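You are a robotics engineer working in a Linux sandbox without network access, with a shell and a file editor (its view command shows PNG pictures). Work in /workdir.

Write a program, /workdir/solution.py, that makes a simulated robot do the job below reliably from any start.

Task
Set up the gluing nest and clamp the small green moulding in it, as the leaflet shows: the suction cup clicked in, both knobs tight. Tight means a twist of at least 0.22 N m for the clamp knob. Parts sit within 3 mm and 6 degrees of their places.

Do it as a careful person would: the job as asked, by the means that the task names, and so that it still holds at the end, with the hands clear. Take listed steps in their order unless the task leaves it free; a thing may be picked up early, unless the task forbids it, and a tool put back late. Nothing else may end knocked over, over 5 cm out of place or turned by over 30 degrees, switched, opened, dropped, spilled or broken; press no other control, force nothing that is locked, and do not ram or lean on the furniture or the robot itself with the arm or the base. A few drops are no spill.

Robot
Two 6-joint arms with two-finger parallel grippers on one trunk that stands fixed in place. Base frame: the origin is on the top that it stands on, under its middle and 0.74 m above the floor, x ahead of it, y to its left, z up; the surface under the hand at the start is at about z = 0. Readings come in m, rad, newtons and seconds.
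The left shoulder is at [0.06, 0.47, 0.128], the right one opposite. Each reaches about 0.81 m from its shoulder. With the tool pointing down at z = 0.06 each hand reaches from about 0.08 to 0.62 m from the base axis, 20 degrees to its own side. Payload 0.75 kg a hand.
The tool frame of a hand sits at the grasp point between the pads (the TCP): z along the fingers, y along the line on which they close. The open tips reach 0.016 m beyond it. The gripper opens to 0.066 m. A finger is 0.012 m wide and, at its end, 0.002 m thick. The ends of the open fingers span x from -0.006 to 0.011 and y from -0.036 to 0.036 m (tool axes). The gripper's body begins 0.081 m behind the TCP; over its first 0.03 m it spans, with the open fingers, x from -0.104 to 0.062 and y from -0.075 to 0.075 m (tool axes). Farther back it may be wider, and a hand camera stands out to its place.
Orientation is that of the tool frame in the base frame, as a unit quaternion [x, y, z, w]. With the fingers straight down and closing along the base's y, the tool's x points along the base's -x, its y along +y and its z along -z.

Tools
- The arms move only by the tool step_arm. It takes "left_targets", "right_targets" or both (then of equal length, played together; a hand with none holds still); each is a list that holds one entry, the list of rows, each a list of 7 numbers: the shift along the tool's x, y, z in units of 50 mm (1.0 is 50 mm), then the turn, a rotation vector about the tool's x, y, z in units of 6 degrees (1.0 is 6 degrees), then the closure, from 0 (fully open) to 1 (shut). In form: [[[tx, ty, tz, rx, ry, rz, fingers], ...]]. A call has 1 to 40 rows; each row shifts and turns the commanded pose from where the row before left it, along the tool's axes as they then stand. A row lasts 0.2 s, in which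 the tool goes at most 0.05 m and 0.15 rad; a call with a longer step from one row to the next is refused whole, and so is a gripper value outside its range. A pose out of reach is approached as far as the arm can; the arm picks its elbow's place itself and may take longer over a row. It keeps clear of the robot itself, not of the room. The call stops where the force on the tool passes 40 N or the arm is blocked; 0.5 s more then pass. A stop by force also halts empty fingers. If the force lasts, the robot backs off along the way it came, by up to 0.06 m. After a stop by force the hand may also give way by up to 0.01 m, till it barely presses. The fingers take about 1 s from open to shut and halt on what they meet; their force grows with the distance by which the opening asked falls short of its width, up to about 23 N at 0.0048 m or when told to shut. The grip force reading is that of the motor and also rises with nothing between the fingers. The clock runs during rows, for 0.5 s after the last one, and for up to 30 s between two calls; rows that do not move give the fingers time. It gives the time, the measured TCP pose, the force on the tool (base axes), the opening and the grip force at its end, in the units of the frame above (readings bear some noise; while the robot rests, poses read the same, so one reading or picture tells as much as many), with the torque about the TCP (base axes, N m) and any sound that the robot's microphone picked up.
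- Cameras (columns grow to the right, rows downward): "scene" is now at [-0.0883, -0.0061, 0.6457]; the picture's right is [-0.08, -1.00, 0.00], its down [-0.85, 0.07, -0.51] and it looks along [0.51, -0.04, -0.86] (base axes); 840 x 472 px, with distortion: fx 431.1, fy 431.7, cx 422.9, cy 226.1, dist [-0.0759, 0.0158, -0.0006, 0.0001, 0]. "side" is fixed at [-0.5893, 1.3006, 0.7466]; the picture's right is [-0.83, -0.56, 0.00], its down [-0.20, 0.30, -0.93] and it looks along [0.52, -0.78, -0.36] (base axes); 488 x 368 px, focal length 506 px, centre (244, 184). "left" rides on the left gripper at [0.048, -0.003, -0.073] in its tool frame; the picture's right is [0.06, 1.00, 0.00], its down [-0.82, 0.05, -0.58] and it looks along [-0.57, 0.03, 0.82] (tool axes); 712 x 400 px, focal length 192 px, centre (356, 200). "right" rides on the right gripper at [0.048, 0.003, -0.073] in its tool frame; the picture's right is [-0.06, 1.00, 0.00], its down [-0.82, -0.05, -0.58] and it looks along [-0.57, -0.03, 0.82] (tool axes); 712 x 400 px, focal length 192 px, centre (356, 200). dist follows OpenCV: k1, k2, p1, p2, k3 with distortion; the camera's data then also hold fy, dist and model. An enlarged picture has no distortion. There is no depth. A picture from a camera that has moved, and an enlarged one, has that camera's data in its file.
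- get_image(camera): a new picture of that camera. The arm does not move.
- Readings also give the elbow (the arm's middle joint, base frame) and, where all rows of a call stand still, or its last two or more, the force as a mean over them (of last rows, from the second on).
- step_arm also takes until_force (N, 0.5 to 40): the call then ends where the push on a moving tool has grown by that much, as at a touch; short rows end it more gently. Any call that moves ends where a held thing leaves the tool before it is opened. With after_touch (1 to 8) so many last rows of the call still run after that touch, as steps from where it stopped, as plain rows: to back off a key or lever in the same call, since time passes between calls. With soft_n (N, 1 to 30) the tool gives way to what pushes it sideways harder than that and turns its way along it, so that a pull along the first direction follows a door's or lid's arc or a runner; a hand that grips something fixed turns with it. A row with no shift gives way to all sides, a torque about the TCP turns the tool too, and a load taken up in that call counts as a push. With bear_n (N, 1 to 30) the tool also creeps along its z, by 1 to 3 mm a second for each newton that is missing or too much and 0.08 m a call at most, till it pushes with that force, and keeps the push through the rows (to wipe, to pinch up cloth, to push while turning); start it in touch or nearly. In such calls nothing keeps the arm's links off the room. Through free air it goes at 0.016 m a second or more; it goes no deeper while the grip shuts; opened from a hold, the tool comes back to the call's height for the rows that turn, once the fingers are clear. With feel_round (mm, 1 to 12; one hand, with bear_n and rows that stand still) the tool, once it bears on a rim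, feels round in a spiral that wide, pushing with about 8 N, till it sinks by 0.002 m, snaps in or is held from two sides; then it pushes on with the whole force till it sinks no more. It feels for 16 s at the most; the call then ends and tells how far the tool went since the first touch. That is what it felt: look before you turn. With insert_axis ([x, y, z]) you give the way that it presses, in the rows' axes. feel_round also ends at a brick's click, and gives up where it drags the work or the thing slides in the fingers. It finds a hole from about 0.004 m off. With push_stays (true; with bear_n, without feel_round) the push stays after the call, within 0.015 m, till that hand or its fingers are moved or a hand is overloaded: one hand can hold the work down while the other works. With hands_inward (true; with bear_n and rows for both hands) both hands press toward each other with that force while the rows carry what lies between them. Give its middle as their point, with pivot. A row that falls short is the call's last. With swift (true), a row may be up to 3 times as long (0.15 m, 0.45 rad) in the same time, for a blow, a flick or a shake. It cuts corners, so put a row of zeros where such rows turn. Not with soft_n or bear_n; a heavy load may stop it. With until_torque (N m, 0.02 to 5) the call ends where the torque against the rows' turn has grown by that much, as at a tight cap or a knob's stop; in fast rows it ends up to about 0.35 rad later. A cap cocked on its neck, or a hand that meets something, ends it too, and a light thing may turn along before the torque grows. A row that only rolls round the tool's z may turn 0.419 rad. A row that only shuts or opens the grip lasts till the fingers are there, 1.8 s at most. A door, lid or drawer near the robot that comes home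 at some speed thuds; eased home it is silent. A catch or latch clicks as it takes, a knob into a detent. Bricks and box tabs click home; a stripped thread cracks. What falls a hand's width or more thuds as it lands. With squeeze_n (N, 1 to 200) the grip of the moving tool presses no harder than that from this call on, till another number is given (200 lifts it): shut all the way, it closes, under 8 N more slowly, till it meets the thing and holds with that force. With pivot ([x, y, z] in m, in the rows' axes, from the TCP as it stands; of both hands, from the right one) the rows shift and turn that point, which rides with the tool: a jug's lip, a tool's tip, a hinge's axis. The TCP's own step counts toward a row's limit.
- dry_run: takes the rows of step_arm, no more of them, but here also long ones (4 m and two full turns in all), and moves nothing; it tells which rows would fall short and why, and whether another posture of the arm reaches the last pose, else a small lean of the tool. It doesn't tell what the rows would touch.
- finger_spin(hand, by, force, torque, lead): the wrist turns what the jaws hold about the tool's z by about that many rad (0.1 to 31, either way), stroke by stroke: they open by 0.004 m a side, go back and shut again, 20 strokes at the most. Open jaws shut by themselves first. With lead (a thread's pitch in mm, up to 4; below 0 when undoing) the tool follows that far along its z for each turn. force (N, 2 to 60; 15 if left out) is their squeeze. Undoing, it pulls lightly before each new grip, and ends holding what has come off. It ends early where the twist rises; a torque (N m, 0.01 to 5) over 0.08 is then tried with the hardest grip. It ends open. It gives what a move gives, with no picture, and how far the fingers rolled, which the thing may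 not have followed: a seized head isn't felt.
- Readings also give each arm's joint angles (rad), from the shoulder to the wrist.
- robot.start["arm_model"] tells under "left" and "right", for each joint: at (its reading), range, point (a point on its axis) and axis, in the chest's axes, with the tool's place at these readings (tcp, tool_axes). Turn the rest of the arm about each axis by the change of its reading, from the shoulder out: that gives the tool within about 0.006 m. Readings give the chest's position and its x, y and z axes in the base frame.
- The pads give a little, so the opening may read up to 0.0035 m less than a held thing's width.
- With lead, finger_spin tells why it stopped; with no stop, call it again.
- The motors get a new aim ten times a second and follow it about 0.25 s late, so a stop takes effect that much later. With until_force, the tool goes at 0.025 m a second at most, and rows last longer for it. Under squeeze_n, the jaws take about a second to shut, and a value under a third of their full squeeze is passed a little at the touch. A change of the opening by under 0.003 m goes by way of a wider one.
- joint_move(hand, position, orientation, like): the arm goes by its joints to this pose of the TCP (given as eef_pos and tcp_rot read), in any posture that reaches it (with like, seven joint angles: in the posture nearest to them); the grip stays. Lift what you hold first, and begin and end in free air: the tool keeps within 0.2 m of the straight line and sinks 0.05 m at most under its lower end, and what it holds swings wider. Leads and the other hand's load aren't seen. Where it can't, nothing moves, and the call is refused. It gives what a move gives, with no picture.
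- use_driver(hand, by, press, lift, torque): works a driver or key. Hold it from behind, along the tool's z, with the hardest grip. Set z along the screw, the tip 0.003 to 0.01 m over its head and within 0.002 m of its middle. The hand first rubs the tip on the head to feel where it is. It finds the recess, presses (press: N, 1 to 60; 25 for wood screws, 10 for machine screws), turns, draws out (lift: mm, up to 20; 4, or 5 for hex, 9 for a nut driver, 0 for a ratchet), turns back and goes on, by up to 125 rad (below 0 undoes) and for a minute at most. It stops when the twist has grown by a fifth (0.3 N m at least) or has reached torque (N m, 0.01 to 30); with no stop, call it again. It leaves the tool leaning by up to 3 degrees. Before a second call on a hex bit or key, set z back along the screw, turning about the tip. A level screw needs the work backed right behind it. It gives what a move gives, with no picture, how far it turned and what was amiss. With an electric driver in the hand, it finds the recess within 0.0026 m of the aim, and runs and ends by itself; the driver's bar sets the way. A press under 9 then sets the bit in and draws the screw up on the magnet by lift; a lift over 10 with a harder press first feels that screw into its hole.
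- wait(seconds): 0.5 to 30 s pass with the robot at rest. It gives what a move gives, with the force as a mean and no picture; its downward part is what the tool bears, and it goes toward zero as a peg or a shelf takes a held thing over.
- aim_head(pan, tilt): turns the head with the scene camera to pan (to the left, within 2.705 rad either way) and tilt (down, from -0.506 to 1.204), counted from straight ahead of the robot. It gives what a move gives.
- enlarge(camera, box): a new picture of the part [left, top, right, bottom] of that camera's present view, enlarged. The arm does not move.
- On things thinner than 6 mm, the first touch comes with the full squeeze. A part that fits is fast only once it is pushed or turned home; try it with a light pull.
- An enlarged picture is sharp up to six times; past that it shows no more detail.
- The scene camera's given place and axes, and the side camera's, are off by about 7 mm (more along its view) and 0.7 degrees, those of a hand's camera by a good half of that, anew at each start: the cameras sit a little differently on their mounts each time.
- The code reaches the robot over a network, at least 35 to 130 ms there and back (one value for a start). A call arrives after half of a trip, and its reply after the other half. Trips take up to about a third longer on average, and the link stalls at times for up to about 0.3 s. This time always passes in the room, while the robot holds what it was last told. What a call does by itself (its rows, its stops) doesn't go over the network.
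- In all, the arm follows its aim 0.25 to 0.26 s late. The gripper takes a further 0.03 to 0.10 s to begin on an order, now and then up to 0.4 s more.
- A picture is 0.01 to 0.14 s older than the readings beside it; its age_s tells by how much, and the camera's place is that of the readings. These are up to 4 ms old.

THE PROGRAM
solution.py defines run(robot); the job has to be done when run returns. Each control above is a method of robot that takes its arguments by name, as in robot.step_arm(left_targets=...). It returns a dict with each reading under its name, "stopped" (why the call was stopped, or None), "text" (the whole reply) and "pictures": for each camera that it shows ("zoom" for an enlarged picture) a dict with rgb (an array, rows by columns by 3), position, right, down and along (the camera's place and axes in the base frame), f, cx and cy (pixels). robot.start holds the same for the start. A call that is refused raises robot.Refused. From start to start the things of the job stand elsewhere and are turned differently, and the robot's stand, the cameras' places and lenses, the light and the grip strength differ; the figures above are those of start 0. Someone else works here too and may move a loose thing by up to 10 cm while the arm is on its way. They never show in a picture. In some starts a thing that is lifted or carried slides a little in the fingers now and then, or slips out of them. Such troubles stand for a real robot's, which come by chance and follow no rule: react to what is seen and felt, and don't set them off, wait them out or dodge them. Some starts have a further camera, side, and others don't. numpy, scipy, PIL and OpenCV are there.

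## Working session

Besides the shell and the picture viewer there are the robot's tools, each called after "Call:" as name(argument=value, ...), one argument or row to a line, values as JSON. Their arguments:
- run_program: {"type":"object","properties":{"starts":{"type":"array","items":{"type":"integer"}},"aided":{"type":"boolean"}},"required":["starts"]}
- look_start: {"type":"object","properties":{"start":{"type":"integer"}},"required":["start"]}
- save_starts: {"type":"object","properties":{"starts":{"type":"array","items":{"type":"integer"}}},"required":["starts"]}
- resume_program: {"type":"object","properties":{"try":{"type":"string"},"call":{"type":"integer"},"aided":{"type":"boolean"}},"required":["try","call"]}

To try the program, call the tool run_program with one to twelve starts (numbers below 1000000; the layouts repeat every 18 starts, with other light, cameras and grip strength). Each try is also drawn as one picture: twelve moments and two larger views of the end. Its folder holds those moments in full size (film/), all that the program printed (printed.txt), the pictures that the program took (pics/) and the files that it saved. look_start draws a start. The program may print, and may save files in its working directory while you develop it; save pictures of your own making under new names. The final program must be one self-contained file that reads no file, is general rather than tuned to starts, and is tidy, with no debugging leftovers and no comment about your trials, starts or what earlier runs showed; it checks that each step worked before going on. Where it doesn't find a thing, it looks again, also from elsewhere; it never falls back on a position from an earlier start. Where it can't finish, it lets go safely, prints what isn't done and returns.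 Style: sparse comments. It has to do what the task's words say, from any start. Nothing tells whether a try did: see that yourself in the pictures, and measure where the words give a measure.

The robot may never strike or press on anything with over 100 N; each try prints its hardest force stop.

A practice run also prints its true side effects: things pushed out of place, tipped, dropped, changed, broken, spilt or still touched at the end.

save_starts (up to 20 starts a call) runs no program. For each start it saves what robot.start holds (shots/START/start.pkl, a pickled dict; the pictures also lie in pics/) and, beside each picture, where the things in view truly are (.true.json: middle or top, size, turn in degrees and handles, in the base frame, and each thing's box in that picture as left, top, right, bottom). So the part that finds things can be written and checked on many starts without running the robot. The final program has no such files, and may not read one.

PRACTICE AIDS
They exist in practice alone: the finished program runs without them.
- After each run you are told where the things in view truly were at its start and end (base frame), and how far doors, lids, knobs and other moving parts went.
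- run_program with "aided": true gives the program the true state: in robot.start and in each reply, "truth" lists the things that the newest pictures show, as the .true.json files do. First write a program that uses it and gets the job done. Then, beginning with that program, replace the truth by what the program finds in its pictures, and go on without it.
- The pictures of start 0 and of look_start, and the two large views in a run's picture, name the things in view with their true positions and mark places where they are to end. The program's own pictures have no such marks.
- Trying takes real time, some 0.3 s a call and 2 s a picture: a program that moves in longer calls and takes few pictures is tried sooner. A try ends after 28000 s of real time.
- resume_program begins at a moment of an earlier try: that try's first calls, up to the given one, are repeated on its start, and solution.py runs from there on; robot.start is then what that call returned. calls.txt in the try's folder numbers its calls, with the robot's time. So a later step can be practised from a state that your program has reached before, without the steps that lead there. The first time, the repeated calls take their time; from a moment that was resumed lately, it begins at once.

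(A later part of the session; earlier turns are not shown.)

View /tmp/s.png

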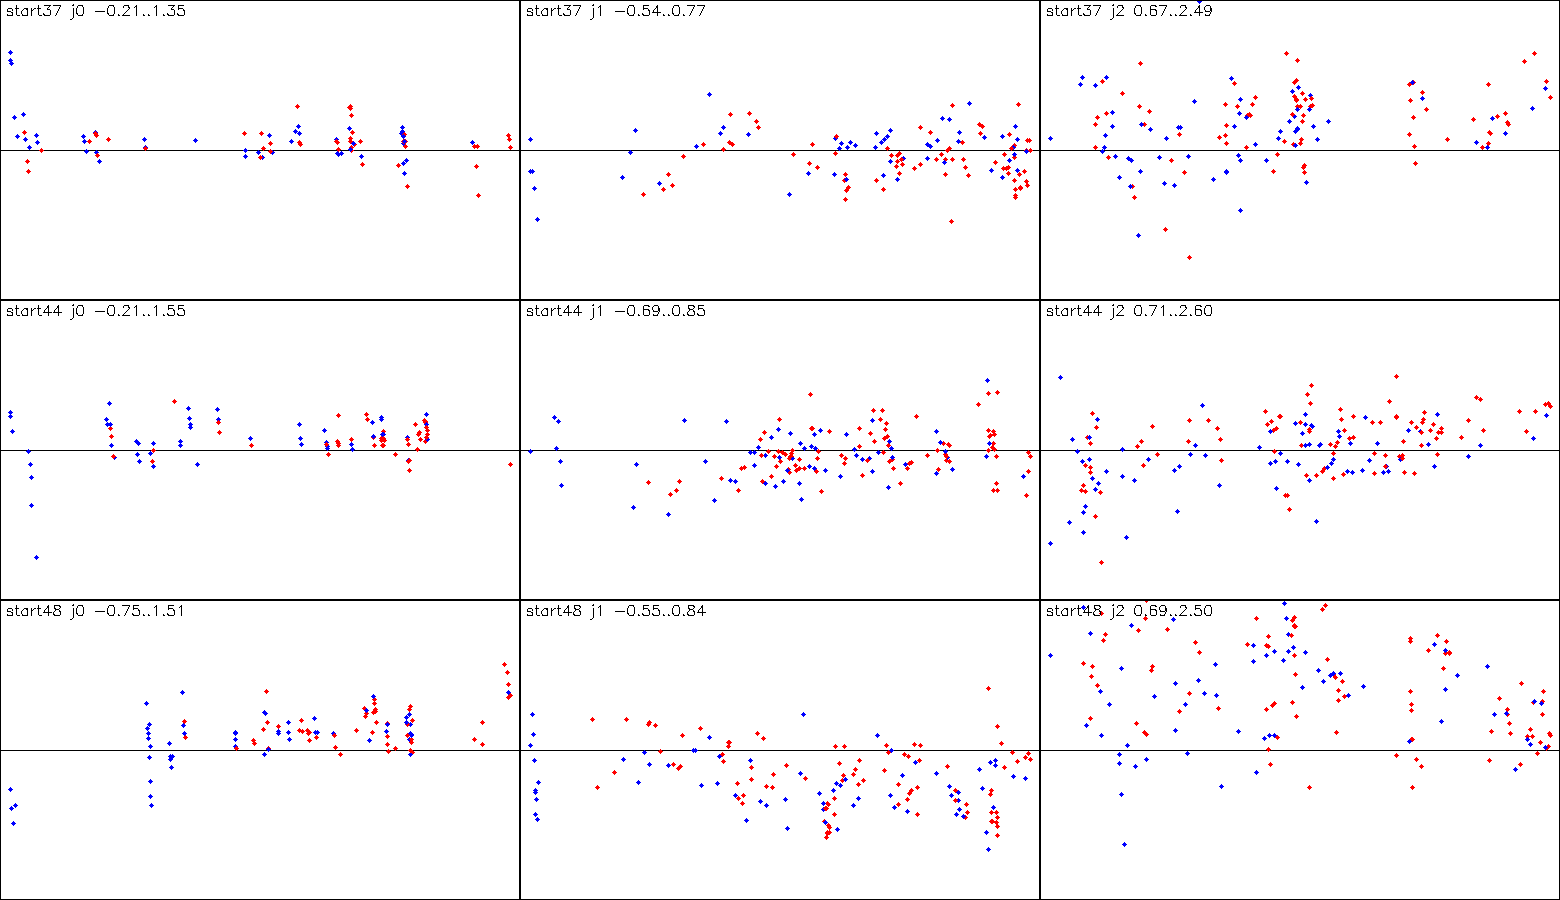

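```bash
cd /workdir && ls && wc -l src/*.py && cat dev/final.sh
```

```text
__pycache__
dev
listtruth.py
pics
runs
shots
solution.py
src
start0
  100 src/a_geom.py
  127 src/b_shape.py
  188 src/c_vision.py
  171 src/d_models.py
  274 src/e_arm.py
  110 src/f_parts.py
  252 src/g_plan.py
  190 src/h_find.py
  446 src/i_job.py
 1858 total
#!/bin/bash
# final.sh: the build without development lines
cd /workdir; cat src/[a-y]_*.py | grep -v '#dev$' > solution.py; python3 -m py_compile solution.py; grep -n -E "say\(|note\(|Spy|dump\(|traceback" solution.py
```

```bash
cd /workdir && cat src/e_arm.py
```

```text
# The arms. "Read" joints are the motors'; true poses come from them through the fitted errors.

UPPER_ARM, FOREARM, HAND, CRANK = 0.30585, 0.30, 0.1997, 0.1959
JOINT_LOW = np.array([-2.6, -1.7, 0.5, -1.9, 0.3, -2.95])
JOINT_HIGH = np.array([2.6, 1.15, 2.95, 1.9, 2.12, 2.95])
ERROR_SIZES = np.r_[np.array([12, 12, 5]) * MM, np.array([0.5, 0.5, 1.2]) * DEG,
                    np.array([0.6, 0.4, 0.3, 2.7, 1.5, 3.5]) * DEG, np.array([3, 3, 4]) * MM, np.full(3, 0.25 * DEG)]
ROW_UNITS = np.repeat([0.05, 6 * DEG], 3)
REVERSAL_COSTS = np.array([0.15, 1.5, 0.6, 0.15, 0.2, 0.05])


class Trouble(Exception):
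    """A step went wrong; it may be tried again."""


class Arm(Camera):
    def __init__(self, robot, name):
        super().__init__(robot, name)
        self.side = 1 if name == 'left' else -1
        self.shoulder = np.array([0.06, 0.47 * self.side, 0.128])
        self.signs = np.array([-self.side, 1, 1, -self.side, 1, -self.side])
        self.errors, self.cov = np.zeros(18), np.diag(ERROR_SIZES ** 2)
        self.sightings, self.tip_fit, self.sound = [], None, None
        self.bias, self.slack = np.zeros(6), np.zeros(6)
        self.take(robot.start)
        self.command, self.closure, self.adrift = self.q.copy(), 0.0, False
        self.lens = inv(self.forward(self.q)) @ given_pose(robot.start['pictures'][name])

    def links(self, q):
        turn = rot_z(q[0])
        elbow = self.shoulder + turn @ rot_y(q[1] + CRANK)[:, 2] * UPPER_ARM
        fore = turn @ rot_y(q[1] + q[2])
        return elbow, elbow + fore[:, 2] * FOREARM, fore @ rot_z(q[3]) @ rot_y(q[4]) @ rot_z(q[5])

    def forward(self, q):
        _, wrist, R = self.links(q)
        return frame(R, wrist + R[:, 2] * HAND)

    def inverse(self, T):
        """Joint angles for a pose or a stack of poses."""
        x, y, z = np.moveaxis(T[..., :3, 3] - T[..., :3, 2] * HAND - self.shoulder, -1, 0)
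        bend = np.arccos(np.clip((x * x + y * y + z * z - UPPER_ARM ** 2 - FOREARM ** 2) / (2 * UPPER_ARM * FOREARM), -1, 1))
        waist = np.arctan2(y, x)
        lean = np.arctan2(np.hypot(x, y), z) - np.arctan2(FOREARM * np.sin(bend), UPPER_ARM + FOREARM * np.cos(bend))
        fore = Rotation.from_euler('ZY', np.c_[np.ravel(waist), np.ravel(lean + bend)]).as_matrix()
        M = fore.swapaxes(1, 2).reshape(T.shape[:-2] + (3, 3)) @ T[..., :3, :3]
        return np.stack([waist, lean - CRANK, bend + CRANK, np.arctan2(M[..., 1, 2], M[..., 0, 2]),
                         np.arccos(np.clip(M[..., 2, 2], -1, 1)), np.arctan2(M[..., 2, 1], -M[..., 2, 0])], -1)

    def true_pose(self, q, errors=None):
        e = self.errors if errors is None else errors
        return shifted(twist(e[:6]) @ shifted(self.forward(q + e[6:12]), -self.shoulder), self.shoulder)

    def joints_for(self, T):
        e = self.errors
        return self.inverse(frame(p=self.shoulder) @ inv(twist(e[:6])) @ frame(p=-self.shoulder) @ T) - e[6:12]

    def camera_pose(self, q, errors=None):
        e = self.errors if errors is None else errors
        return self.true_pose(q, e) @ self.lens @ twist(e[12:])

    @property
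    def pose(self):
        return self.true_pose(self.q)

    @property
    def viewpoint(self):
        return self.camera_pose(self.q)

    def take(self, reply):
        q = np.array(reply[self.name + '_joint angles'])[[0, 1, 3, 4, 5, 6]] * self.signs
        p = self.forward(q)[:3, 3]
        J = np.array([self.forward(q + d)[:3, 3] - p for d in np.eye(6) * 1e-5]).T / 1e-5
        self.q = q + J.T @ np.linalg.solve(J @ J.T + 0.05 * np.eye(3), np.array(reply[self.name + '_eef_pos']) - p)
        self.width = reply[self.name + '_width']
        self.push, self.twist = reply[self.name + '_contact_force'][2], reply[self.name + '_ft_torque'][2]
        self.sound = [self.sound, *re.findall('snap|pop', str(reply.get('heard')))][-1]

    def blockers(self, pose=None):
        pose = self.pose if pose is None else pose
        return [(FINGERS[side], pose @ frame(p=[0, side * self.width / 2, 0])) for side in (1, -1)]

    # Calibration

    def camera_spread(self, T):
        """How unsure the pose T is as seen from the hand's camera."""
        seen = inv(self.camera_pose(self.q)) @ T
        J = np.array([untwist(inv(seen) @ inv(self.camera_pose(self.q, self.errors + d)) @ T) for d in np.eye(18) * 1e-5]).T / 1e-5
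        return J @ self.cov @ J.T

    def doubt(self, T):
        """How unsure the hand's true place would be at T."""
        q = self.joints_for(T)
        J = np.array([self.true_pose(q, self.errors + d)[:3, 3] - T[:3, 3] for d in np.eye(18) * 1e-4]).T / 1e-4
        return np.trace(J @ self.cov @ J.T)

    def learn_fingertips(self):
        view = self.look(apply(self.pose, [0, 0, 0.004]), 0.03)
        fit = locate(view, fingertip_edges(self.width), self.pose, spread(4, 0.4), rounds=2)
        say('  tips', self.name, fit.share, fit.count)  #dev
        if fit.share > 0.6:
            self.tip_fit = inv(view.pose) @ fit.pose, weights(fit.info, 0.3, 0.3)
        return fit.share > 0.6

    def learn_plate(self, plate, blockers):
        view = self.look()
        cov = self.camera_spread(plate) + spread(0.7, 0.15)
        fit = locate(view, PLATE, plate, cov, blockers + self.blockers(), rounds=1 if len(self.sightings) > 3 else 3)
        before = self.pose  #dev
        if fit.share > 0.55 and fit.count > 100:
            self.sightings.append((self.q.copy(), inv(view.pose) @ fit.pose, weights(fit.info, 0.25, 0.06)))
            self.fit_errors(plate)
        say('  plate', self.name, fit.share, fit.count, 'moved', (self.pose[:3, 3] - before[:3, 3]) * 1e3)  #dev

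    def fit_errors(self, plate):
        def misfits(e):
            rows = [W @ untwist(inv(seen) @ inv(self.camera_pose(q, e)) @ plate) for q, seen, W in self.sightings]
            if self.tip_fit:
                rows.append(self.tip_fit[1] @ untwist(inv(self.tip_fit[0]) @ inv(self.lens @ twist(e[12:]))))
            return np.array(rows)

        for k in range(3 if len(self.sightings) < 7 else 1):
            r = misfits(self.errors)
            J = np.array([(misfits(self.errors + d) - r).ravel() for d in np.eye(18) * 1e-6]).T / 1e-6
            trust = np.repeat(1 / (1 + (r ** 2).sum(1) / 25), 6) if k or len(self.sightings) >= 7 else np.ones(r.size)
            self.cov = np.linalg.inv(J.T @ (J * trust[:, None]) + np.diag(ERROR_SIZES ** -2))
            self.errors = self.errors - self.cov @ (J.T @ (r.ravel() * trust) + self.errors / ERROR_SIZES ** 2)

    # Motion

    def play(self, rows, **options):
        """Runs rows, and tells whether a twist stopped them. After a stop the robot's aim is only roughly known."""
        for k in range(0, len(rows), 40):
            targets = [[[*map(float, row), self.closure] for row in rows[k:k + 40]]]
            reply = self.robot.step_arm(**{self.name + '_targets': targets}, **options)
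            self.take(reply)
            stopped = reply['stopped'] or 'out of reach' * ('out of reach' in reply['text'])
            if 'torque grew' in stopped:
                self.command[5], self.adrift = self.q[5], True
                return True
            if stopped:
                self.slack, self.adrift = np.zeros(6), True
                self.command = self.q + self.lead(self.q, self.slack)
                raise Trouble('the %s arm was stopped (%s)' % (self.name, stopped))
        return False

    def send(self, commands, rest=0):
        """Runs through commanded joint angles, a row each or more."""
        rows, last = [], self.forward(self.command)
        for goal in map(self.forward, commands):
            step, start = untwist(inv(last) @ goal), last
            n = int(max(norm(step[:3]) / 0.049, norm(step[3:]) / 0.148)) + 1
            for k in range(1, n + 1):
                T = between(start, goal, k / n)
                rows.append(untwist(inv(last) @ T) / ROW_UNITS)
                last = T
        self.command = np.array(commands[-1])
        self.play(rows + [np.zeros(6)] * rest)

    def press(self, depth):
        """Lowers the commanded pose just so much."""
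        self.send([self.inverse(raised(self.forward(self.command), -depth))], 2)

    def jiggle(self, radius):
        T = self.forward(self.command)
        ring = [self.inverse(shifted(T, rot_z(a)[:, 0] * radius)) for a in np.arange(9) * np.pi / 4]
        self.send(ring + [self.command], 2)
        self.slack = np.zeros(6)

    def roll(self, turn, pace=0.41, rest=0, **options):
        n = int(abs(turn) / pace) + 1
        self.command[5] += turn
        return self.play([np.eye(6)[5] * turn / n / ROW_UNITS] * n + [np.zeros(6)] * rest, **options)

    def lead(self, q, slack):
        """How far each joint's aim must lie beyond it against sag and friction, by the way it moves."""
        load = UPPER_ARM * np.sin(q[1] + CRANK) + 0.6 * FOREARM * np.sin(q[1] + q[2])
        sag = np.array([0, -3 - 60 * load, -7, 0, 1, 0])
        friction = np.array([2.2, 8.5 + 30 * max(load, 0), 7, 1.7, 3.5, 2.2])
        return self.bias + (sag + slack * friction) * 1e-3

    def run(self, path, rest=0, free=True):
        """Follows read joint angles."""
        at, slack, aim, commands, moved = self.q, self.slack, self.command, [], np.zeros(6, bool)
        for q in path:
            moves = np.abs(q - at) > 0.5e-3
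            slack, before = np.where(moves, np.sign(q - at), slack), slack
            if not commands and (slack != before)[1:3].any():
                commands += [np.where(moves, at + self.lead(at, 0.9 * slack + 0.1 * before), aim)] * 2
            at, moved = np.where(moves, q, at), moved | moves
            aim = np.where(moves, at + self.lead(at, slack), aim)
            commands.append(aim)
        self.send(commands, rest)
        note('run', self.name, at=at, q=self.q, slack=slack, old=self.slack, play=self.bias, cmd=self.command, free=free, n=len(commands))  #dev
        self.slack = slack
        if free and norm((self.forward(at) - self.forward(self.q))[:3, 3]) > 0.012:
            self.adrift = True
        elif free:
            self.bias = np.clip(self.bias + 0.6 * moved * (at - self.q), -0.02, 0.02)

    def spared(self, T, point):
        """Joint angles that bring the point nearly to T without turning joints back for a trifle."""
        q = self.joints_for(T)
        step = q - self.q
        reversing = np.flatnonzero((step * self.slack < 0) & (np.abs(step) < 0.012))
        at = T @ frame(p=point)
        J = np.array([untwist(shifted(self.true_pose(q + d) @ frame(p=point), -at[:3, 3]) @ frame(at[:3, :3].T))
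                      for d in np.eye(6) * 1e-5]).T / 1e-5 / np.array([0.7 * MM] * 2 + [2 * MM] + [0.7 * DEG] * 3)[:, None]
        best = np.inf, q
        for held in itertools.chain(*(itertools.combinations(reversing, n) for n in range(len(reversing) + 1))):
            change, free = -step, ~np.isin(range(6), held)
            change[free] = np.linalg.lstsq(J[:, free], -J[:, ~free] @ change[~free], rcond=None)[0]
            cost = norm(J @ change) ** 2 + REVERSAL_COSTS @ ((step + change) * self.slack < -0.5e-3)
            if cost < best[0]:
                best = cost, q + change
        return best[1]

    def glide(self, T, step=12 * MM, point=PINCH, rest=1, free=True):
        """Moves along a straight line."""
        start = self.pose
        d = untwist(inv(start) @ T)
        n = int(max(norm(d[:3]) / step, norm(d[3:]) / (8 * step))) + 1
        path = np.array([self.joints_for(between(start, T, k / n)) for k in range(1, n + 1)])
        if ((path < JOINT_LOW - 0.07) | (path > JOINT_HIGH + 0.07)).any():
            raise Trouble('out of the %s arm\'s reach' % self.name)
        end = self.spared(T, point)
        path += np.outer(np.arange(1, n + 1) / n, end - path[-1])
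        path[:, np.abs(end - self.q) < 0.5e-3] = self.q[np.abs(end - self.q) < 0.5e-3]
        self.run(path, rest, free)

    def miss(self, T, point=PINCH):
        """Sideways and upward error of a point that rides with the tool."""
        d = apply(self.pose, point) - apply(T, point)
        return norm(d[:2]), d[2]

    def sink(self, T, point=PINCH, side=0.8 * MM):
        """Comes down to just over T in ever shorter steps, which keep the joints' friction on one side."""
        for _ in range(8):
            off, height = self.miss(T, point)
            note('sink', off=off, height=height)  #dev
            if off < side and -2 * MM < height < 2 * MM:
                return
            side += 0.08 * MM
            if off > 6 * MM:
                aim = max(height - MM, 0)
            elif height > 2 * MM:
                aim = height * 0.3 if height > 5 * MM else 0
            else:
                aim = height - 0.7 * MM if height > -MM else 2 * MM
            self.glide(raised(T, aim), 5 * MM, point)
        off, height = self.miss(T, point)
        if off > side + MM or abs(height) > 4 * MM:
            self.adrift = True
            raise Trouble('the %s hand does not come to its place' % self.name)

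    def jaws(self, opening, rest=1):
        self.closure = float(np.clip(1 - opening / FULL_OPENING, 0, 1))
        self.play([np.zeros(6)] * rest)

    def jump(self, T):
        """Goes to a pose by the robot's own joint move."""
        q = self.joints_for(T)
        read = self.forward(q)
        like = np.insert(q * self.signs, 2, 0).tolist()
        self.take(self.robot.joint_move(hand=self.name, position=read[:3, 3].tolist(), like=like,
                                        orientation=Rotation.from_matrix(read[:3, :3]).as_quat().tolist()))
        self.command, self.slack, self.adrift = q, np.zeros(6), False


def weights(info, mm, deg):
    """The root of an information matrix, with a floor under the errors."""
    return np.linalg.cholesky(np.linalg.inv(np.linalg.inv(info + np.eye(6)) + spread(mm, deg))).T
```

```bash
cd /workdir && cat src/i_job.py
```

```text
CUP_PUSH, STIFFNESS = 24.0, 1.4 / MM
KNOB_TWIST, KNOB_SWING, KNOB_PITCH, KNOB_RUN = 0.37, 2.7, 1.25 * MM, 8 * MM


def park_pose(arm):
    return frame(DOWN, [0.25, 0.5 * arm.side, 0.25])


class Job:
    def __init__(self, robot):
        self.robot, self.head, self.room = robot, Head(robot), None
        self.arms = [Arm(robot, 'left'), Arm(robot, 'right')]
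        self.busy = self.load = self.grip = self.last_seen = self.trouble = None
        self.twists = []

    def attempt(self, step, *arguments):
        try:
            step(*arguments)
            return True
        except (Trouble, self.robot.Refused) as trouble:
            say('TROUBLE', step.__name__, trouble)  #dev
            self.trouble = Trouble(str(trouble))
            return False

    # Getting to know the room and the arms

    def survey(self):
        def look_round(pan, tilt):
            self.head.aim(pan, tilt)
            self.room = find_room(self.head)

        for arm in self.arms:
            arm.jump(park_pose(arm))
        if not any(self.attempt(look_round, *aim) for aim in ((0, 1.05), (0.08, 0.97), (-0.08, 1.12), (0, 1.02))):
            raise self.trouble
        find_parts(self.room, self.head)
        for arm in self.arms:
            self.calibrate(arm)
        self.hunt([kind for kind, _ in STEPS])

    def is_roomy(self, arm, T):
        return pose_costs(arm, T, 0) < 4 and self.room.arm_clearance(arm, arm.joints_for(T)) > 0.025

    def calibrate(self, arm):
        """Looks at the plate from where the hand's true place is the least sure."""
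        plate, poses = self.room.plate, []
        for _ in range(600):
            p = apply(plate, [RNG.uniform(-0.12, 0.04), arm.side * RNG.uniform(-0.08, 0.18), RNG.uniform(0.11, 0.15)])
            to = plate[:3, 3] - p
            turn, tilt, lean = RNG.uniform(-1, 1, 3) * [1.2, 0.5, 0.2]
            T = frame(rot_z(np.arctan2(to[1], to[0]) + turn) @ DOWN @ rot_y(tilt) @ rot_x(lean), p)
            x, y, z = apply(inv(arm.camera_pose(arm.joints_for(T))), plate[:3, 3])
            if len(poses) < 25 and abs(x) < 0.9 * z and abs(y) < 0.55 * z and self.is_roomy(arm, T):
                poses.append(T)
        while not (arm.tip_fit or arm.learn_fingertips()) or len(arm.sightings) < 4:
            if not poses:
                raise Trouble('the %s hand\'s camera could not be calibrated' % arm.name)
            poses.sort(key=arm.doubt)
            if self.attempt(self.travel, arm, poses.pop()):
                arm.learn_plate(plate, self.room.blockers())

    def lookout(self, spot):
        """Brings a hand's camera to where it sees a spot, and looks for parts from there."""
        options = []
        for arm, turn, back in itertools.product(self.arms, np.arange(0, 360, 20) * DEG, (0.04, 0.1, 0.16, 0.22)):
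            T = frame(rot_z(turn) @ DOWN, np.r_[spot[:2], 0.13] - rot_z(turn)[:, 0] * back)
            options.append((pose_costs(arm, T, 0) + 6 * back + RNG.uniform(0, 0.8) + 0.3 * (arm is not self.busy), arm, T))
        for _, arm, T in sorted(options, key=lambda option: option[0]):
            eye = arm.camera_pose(arm.joints_for(T))[:3, 3]
            hidden = any(shape.hides(apply(inv(P), [spot]), apply(inv(P), eye))[0] for shape, P in self.room.furniture + TRUNK)
            if not hidden and self.is_roomy(arm, T):
                self.travel(arm, T)
                return find_parts(self.room, arm)

    def hunt(self, kinds):
        """Looks for lacking parts: where one seemed to be or was last seen, with the head, then all over the table."""
        room, near, followed = self.room, self.last_seen, []
        spots = [*apply(room.furniture[0][1], [(0.1, 0.26, 0.02), (0.1, -0.26, 0.02)]),
                 *apply(room.plate, [(x, y, 0) for x in (0.15, -0.06) for y in (0.28, 0, -0.28)])]
        if near is not None:
            spots = [near * [1, 1, 0] + [0, 0, 0.03], None, *sorted(spots, key=lambda spot: norm(spot - near))]
        while spots and any(map(room.lacks, kinds)):
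            room.hints.sort(key=lambda hint: -hint[1].merit())
            fresh = [fit.pose[:3, 3] for kind, fit in room.hints
                     if room.lacks(kind) and all(norm(fit.pose[:3, 3] - spot) > 0.04 for spot in followed)]
            if fresh and len(followed) < 4:
                followed.append(fresh[0])
                spots.insert(0, fresh[0] * [1, 1, 0] + [0, 0, 0.03])
            spot = spots.pop(0)
            say('HUNT', [kind.name for kind in kinds if room.lacks(kind)], spot)  #dev
            if spot is not None:
                self.attempt(self.lookout, spot)
            elif self.attempt(self.park):
                find_parts(room, self.head)
        for kind, fit in sorted(room.hints, key=lambda hint: -hint[1].merit()):
            if kind in kinds:
                room.add(kind, fit.pose)
        room.hints = []

    # Moving about

    def travel(self, arm, T):
        if self.busy is not arm:
            self.park()
        self.busy = arm
        for _ in range(2):
            if arm.adrift:
                arm.jump(raised(arm.pose, 0.008))
            arm.run(self.room.route(arm, T, self.load), rest=2)
            if not arm.adrift:
                return

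    def park(self):
        if self.busy:
            self.travel(self.busy, park_pose(self.busy))
            self.busy = None

    def hand_clearance(self, arm, height):
        """The room round the fingers and their load, were they so much higher."""
        T, (part, held) = raised(arm.pose, height), self.load or (None, None)
        bodies = fingers_at(T, arm.width) + ([(part.kind.shape, T @ held)] if part else [])
        return min(self.room.clearance(bodies, part), *(lowest(*body) for body in bodies))

    def rise(self, arm, height):
        """Lifts the hand by so much, and farther till it and its load are clear."""
        start = arm.pose
        while height < 0.09 and self.hand_clearance(arm, height) < 8 * MM:
            if self.room.arm_clearance(arm, arm.joints_for(raised(start, height + 0.01))) < 4 * MM:
                break
            height += 0.01
        if height > 0.015:
            arm.glide(raised(start, 0.012), 4 * MM, rest=0)
        if height > 0:
            arm.glide(raised(start, height), rest=2)

    # Taking

    def lose(self, part, why):
        self.room.parts.remove(part)
        self.load, self.last_seen = None, part.centre
        raise Trouble('the %s %s' % (part.kind.name, why))

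    def sight(self, arm, part):
        """Finds a part anew with the hand's camera."""
        room, kind = self.room, part.kind
        view = arm.look(part.centre, kind.shape.radius + 0.015)
        groups = itertools.chain([[part.pose] * 2], guesses(room, kind, view, view.pixel(part.centre)))
        fit = identify(room, view, kind, groups, room.stands + room.blockers(part) + arm.blockers(), 4, part)
        say('  sight', kind.name, fit.share, fit.count, np.array(kind.apart(fit.pose, part.pose)) * [1e3, 57.3], 'z', fit.pose[2, 3] * 1e3, fit.pose[2, 2])  #dev
        note('fit', 'sight', kind.name, cam=view.pose, prior=part.pose, fit=fit.pose)  #dev
        if fit.merit() < LIKELY:
            room.phantoms.append(part)
            self.lose(part, 'is not where it was')
        part.pose = kind.nearest(fit.pose, part.pose)

    def reach(self, plan):
        """Comes down on a part and shuts the jaws."""
        room, arm, part, grasp = self.room, plan.arm, plan.part, plan.grasp
        arm.closure = 1 - plan.opening / FULL_OPENING
        self.travel(arm, raised(plan.start @ grasp.pose, TAKE_RISE))
        part.pose = plan.start
        self.sight(arm, part)
        T, (shift, turn) = part.pose @ grasp.pose, part.kind.apart(part.pose, plan.start)
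        opening = room.room_cost(arm, T, TAKE_RISE, grasp.width, part)[1]
        if shift > 0.012 or turn > 15 * DEG or opening is None:
            raise Trouble('the %s lies otherwise than planned' % part.kind.name)
        arm.closure = 1 - opening / FULL_OPENING
        arm.glide(raised(T, 0.03))
        arm.sink(T, side=MM)
        arm.jaws(0, 5)
        say('  width', arm.width * 1e3, 'of', grasp.width * 1e3, 'miss', np.array(arm.miss(T)) * 1e3)  #dev

    def take(self, plan):
        arm, part = plan.arm, plan.part
        self.reach(plan)
        held = inv(arm.pose) @ part.pose
        held[1, 3] -= apply(held @ plan.grasp.pose, PINCH)[1]
        self.load, self.grip = (part, held), plan.grasp.width
        self.rise(arm, 0.04)
        self.examine(arm)

    def examine(self, arm):
        """Checks that the load is still held, and measures how."""
        part, held = self.load
        kind, pinch = part.kind, arm.pose @ frame(p=PINCH)
        T = part.pose = arm.pose @ held
        if arm.width < 0.004:
            self.lose(part, 'is not in the hand')
        view = arm.look(part.centre, kind.shape.radius + 0.012)
        for mm, deg in (([2, 0.7, 2], [1.5, 5, 3]), ([5, 1, 5], [3, 14, 6]), ([8, 2, 8], [8, 30, 15])):
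            cov = spread_at(T, pinch, mm, deg) + kind.spin
            fit = locate(view, kind.shape, T, cov, arm.blockers() + self.room.stands[:1], rounds=2)
            say('  in hand', fit.share, fit.count, untwist(inv(pinch) @ kind.nearest(fit.pose, T) @ inv(T) @ pinch) * [1e3, 1e3, 1e3, 57, 57, 57], 'w', arm.width * 1e3)  #dev
            note('fit', 'inhand', kind.name, cam=view.pose, prior=T, fit=fit.pose)  #dev
            if fit.share > 0.62 and fit.count > 18:
                part.pose = kind.nearest(fit.pose, T)
                self.load = part, inv(arm.pose) @ part.pose
                return
        raise Trouble('the %s sits badly in the hand' % kind.name)

    # Setting down

    def best_turn(self, arm, goal, rise):
        part, held = self.load
        return self.room.best_pose(arm, part, Grasp(inv(held), self.grip, 0), part.kind.variants(goal), rise, 2 * HARDEST)

    def bring(self, arm, goal, entry):
        """Carries the load to over a goal. Returns the opening for letting go there."""
        _, goal, opening = self.best_turn(arm, goal, entry + GIVE_RISE)
        if goal is None:
            raise Trouble('the %s cannot be set down as it is held' % self.load[0].kind.name)
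        self.travel(arm, raised(goal @ inv(self.load[1]), entry + GIVE_RISE))
        return opening

    def let_go(self, arm, opening):
        arm.jaws(opening, 4)
        self.load = None
        self.rise(arm, 0.045)

    def set_down(self, arm, goal):
        opening = self.bring(arm, goal, 0)
        self.examine(arm)
        part, held = self.load
        part.pose = part.kind.nearest(goal, part.pose)
        T, point = part.pose @ inv(held), apply(held, part.kind.centre)
        arm.sink(raised(T, 3 * MM), point, 2 * MM)
        arm.glide(raised(T, -MM), 2 * MM, point, free=False)
        self.let_go(arm, opening)

    def put_aside(self, arm):
        self.rise(arm, 0)
        stopovers = self.room.stopovers(self.arms, self.load[0])
        self.set_down(arm, min(stopovers, key=lambda T: self.best_turn(arm, T, GIVE_RISE)[0]))

    def put_here(self, arm):
        """Lowers the load onto whatever is under it."""
        part = self.load[0]
        depth = next(depth for depth in np.arange(0, 0.6, 0.002) if self.hand_clearance(arm, -depth) < MM)
        self.attempt(arm.glide, raised(arm.pose, -depth), 5 * MM)
        part.pose = arm.pose @ self.load[1]
        self.let_go(arm, arm.width + 0.016)

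    def recover(self):
        """Frees the working hand after a trouble."""
        if self.load and self.busy.width < 0.004:
            self.attempt(self.examine, self.busy)
        for step in (self.put_aside, self.put_here):
            if self.load:
                self.attempt(step, self.busy)
        if self.busy:
            if 0.004 < self.busy.width and self.busy.closure == 1:
                self.busy.jaws(self.busy.width + 0.01, 4)
            self.attempt(self.rise, self.busy, 0)

    # Fitting

    def lower(self, arm, T, foot, step):
        """Tells whether the load gets down to T. A chamfer may hold it up, or just the joints' friction."""
        aim = T
        if arm.miss(T, foot)[1] > 1.5 * MM:
            arm.glide(aim, step, foot, free=False)
        for radius in (3, 3.5, 4):
            off, lag = arm.miss(T, foot)
            say('  lower', (apply(arm.pose, foot) - apply(T, foot)) * 1e3, 'ang', untwist(arm.pose @ inv(T))[3:] / DEG, 'F', arm.push)  #dev
            if lag < 2.7 * MM or off > 3.5 * MM:
                break
            if arm.push > 7 or off > 2.5 * MM:
                arm.jiggle(radius * MM)
                say('  JIGGLE', arm.miss(T, foot)[1] * 1e3)  #dev
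            else:
                aim = raised(aim, MM - lag)
                arm.glide(aim, step, foot, free=False)
        off, lag = arm.miss(T, foot)
        return off < 3.5 * MM and lag < 4.5 * MM

    def insert(self, arm, goal, entry):
        """Lowers the load onto its seat, which it first meets `entry` above. Returns the opening for letting go."""
        room, part = self.room, self.load[0]
        kind = part.kind
        heights = [KNOB_RUN] if kind is KNOB else [entry - 8 * MM] + [4 * MM] * int(entry > 0.016) + [-MM]
        for _ in range(4):
            opening = self.bring(arm, goal, entry)
            arm.learn_plate(room.plate, room.blockers(part) + [(kind.shape, arm.pose @ self.load[1])])
            self.examine(arm)
            goal, held = kind.nearest(goal, part.pose), self.load[1]
            T, foot = goal @ inv(held), held[:3, 3]
            arm.sink(raised(T, entry + 3.5 * MM), foot)
            if all(self.lower(arm, raised(T, h), foot, (4 if 0 < h < entry - 0.016 else 2) * MM) for h in heights):
                self.examine(arm)
                say('  placed', (part.centre - apply(goal, kind.centre)) * 1e3, kind.apart(part.pose, goal)[1] / DEG)  #dev
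                if kind.sits(part.pose, goal, 20 if kind is WASHER else 6):
                    return opening
            say('  BLOCKED')  #dev
            room.failures.append(T)
            arm.glide(raised(T, entry + GIVE_RISE), 5 * MM, foot, rest=2)
            self.examine(arm)
        raise Trouble('the %s does not go onto its seat' % kind.name)

    def click_in(self, arm, cup, opening):
        """Presses the cup home, the harder if no snap is heard. A light pull frees it, so the hand lets go pressing."""
        start = arm.pose
        for _ in range(16):
            arm.press(3 * MM)
            say('  press', arm.push, arm.sound)  #dev
            home = arm.push > (CUP_PUSH / 2 if arm.sound == 'snap' else CUP_PUSH)
            if home or arm.miss(start)[1] < -6 * MM:
                break
        arm.press(min(9 - arm.push, 0) / STIFFNESS)
        self.let_go(arm, opening)
        cup.fast = home and arm.sound != 'pop'
        say('  CUP fast', cup.fast, arm.sound)  #dev

    def press_cup(self, plan):
        arm, cup, R = plan.arm, plan.part, (plan.start @ plan.grasp.pose)[:3, :3]
        T = frame(R, apply(cup.pose, [0, 0, CUP.height]) - R @ PINCH)
        arm.closure = 1.0
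        self.travel(arm, raised(T, 0.03))
        arm.sink(raised(T, 8 * MM))
        arm.glide(T, 2 * MM, free=False)
        self.click_in(arm, cup, 0)

    def knob_height(self, arm, knob, goal):
        view, prior = arm.look(knob.centre, 0.04), raised(goal, 3 * MM)
        fit = locate(view, KNOB.shape, prior, spread([1, 1, 4], [1.5, 1.5, 11]), arm.blockers(), rounds=3)
        say('  knob', fit.share, fit.count, (fit.pose[:3, 3] - goal[:3, 3]) * 1e3, fit.pose[2, 2])  #dev
        note('fit', 'knob', 'knob', cam=view.pose, prior=prior, fit=fit.pose)  #dev
        if fit.merit() < 0.4:
            self.lose(knob, 'is not seen on its stud')
        return fit.pose[2, 3] - goal[2, 3]

    def regrip(self, arm, knob, roll):
        """Opens, rolls back and comes back over the knob's axis."""
        arm.jaws(0.046)
        arm.roll(roll - arm.q[5])
        T = frame(rot_z(np.arctan2(-arm.pose[1, 0], -arm.pose[0, 0])) @ DOWN, apply(knob.pose, [0, 0, 0.026]))
        off, height = arm.miss(T)
        say('  regrip', off * 1e3, height * 1e3, arm.twist)  #dev
        if off > 1.5 * MM or abs(height) > 2.5 * MM:
            arm.glide(T, 3 * MM)

    def screw_down(self, arm, knob, goal):
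        """Turns the gripped knob stroke by stroke till it bears, then tightens it."""
        self.load, height, idle = None, max(knob.pose[2, 3] - goal[2, 3], 0), [0.03]
        for _ in range(18):
            if arm.width < 0.028:
                self.lose(knob, 'is not in the hand')
            start = arm.q[5]
            bears = arm.roll(KNOB_SWING - start, 0.41 if height > 3 * MM else 0.14, until_torque=0.12)
            say('  stroke', arm.q[5] - start, arm.twist, 'w', arm.width * 1e3, bears)  #dev
            idle += [] if bears else [arm.twist]
            height = max(height - KNOB_PITCH * (arm.q[5] - start) / (2 * np.pi), 0)
            knob.pose = raised(goal, height)
            self.regrip(arm, knob, -1.0 if bears else -KNOB_SWING)
            if bears:
                height = self.knob_height(arm, knob, goal)
            arm.jaws(0)
            if bears and height < 2 * MM:
                return self.tighten(arm, knob, np.clip(np.median(idle), 0, 0.12))
            if bears:
                arm.roll(-1.5, until_torque=0.4)
        raise Trouble('the knob does not run down its stud')

    def tighten(self, arm, knob, friction):
        while arm.width > 0.028 and arm.command[5] < KNOB_SWING and not knob.fast:
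            arm.roll(np.clip(KNOB_TWIST + friction - arm.twist, 0.05, 0.2), rest=3)
            knob.fast = arm.twist - friction > KNOB_TWIST
            say('  tighten', arm.q[5], arm.twist, 'friction', friction, 'w', arm.width * 1e3)  #dev
        if knob.fast:
            self.twists.append('%.2f' % (arm.twist - friction))

    def advance(self, kind, place):
        """Does the next thing toward filling a seat."""
        room = self.room
        goal, entry = room.plate @ place, kind.entry - place[2, 3]
        self.hunt([kind])
        loose = [part for part in room.parts if part.kind is kind and part.seat is None]
        if not loose:
            raise Trouble('no %s was found' % kind.name)
        part = next((part for part in loose if kind.sits(part.pose, goal)), None)
        if part and part.fast:
            part.pose, part.seat = kind.nearest(goal, part.pose), place
            return
        strays = [part for part in loose if room.is_on_plate(part)]
        plan = room.next_move(self.arms, [part] if part else strays or loose, goal, entry + GIVE_RISE)
        if plan is None or part and plan.goal is not goal:
            raise Trouble('no grasp was found for the %s' % kind.name)
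        say('PLAN', kind.name, plan.arm.name, plan.cost, 'from', plan.part.centre * 1e3, 'direct' if plan.goal is goal else plan.goal[:3, 3] * 1e3, 'tilt', np.degrees(np.arccos(-(plan.start @ plan.grasp.pose)[2, 2].clip(-1, 1))), 'open', plan.opening * 1e3)  #dev
        plan.arm.sound = None
        try:
            (self.fasten if part else self.move)(plan, goal, entry)
        except Trouble:
            room.failures.append(plan.start @ plan.grasp.pose)
            raise

    def move(self, plan, goal, entry):
        arm, part = plan.arm, plan.part
        self.take(plan)
        if plan.goal is not goal:
            return self.set_down(arm, plan.goal)
        opening = self.insert(arm, goal, entry)
        if part.kind is KNOB:
            self.screw_down(arm, part, goal)
        part.pose = part.kind.nearest(goal, part.pose)
        if part.kind is CUP:
            self.click_in(arm, part, opening)
        else:
            self.let_go(arm, opening)
        self.sight(arm, part)

    def fasten(self, plan, goal, entry):
        """Makes a cup or a knob fast that already sits on its seat."""
        if plan.part.kind is CUP:
            self.press_cup(plan)
        else:
            self.reach(plan)
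            self.screw_down(plan.arm, plan.part, goal)
            self.let_go(plan.arm, 0.05)
        self.sight(plan.arm, plan.part)

    def fill(self, kind, place):
        for _ in range(12):
            if not self.attempt(self.advance, kind, place):
                self.recover()
            if any(part.seat is place for part in self.room.parts):
                return
        raise self.trouble or Trouble('the %s does not stay on its seat' % kind.name)


def run(robot):
    robot = Spy(robot)  #dev
    job = Job(robot)
    left = [(kind, place) for kind, places in STEPS for place in places]
    try:
        job.survey()
        while left:
            job.fill(*left[0])
            left.pop(0)
        print('All parts are fitted, the cup is clicked in, and the knobs took %s N m.' % ' and '.join(job.twists))
    except (Trouble, robot.Refused) as trouble:
        print('Stopped: %s. Not fitted: %s.' % (trouble, ', '.join(kind.name for kind, _ in left)))
    except Exception:  #dev
        say(traceback.format_exc()); print(traceback.format_exc()[-400:])  #dev
    job.attempt(job.park)
    dump()  #dev
```

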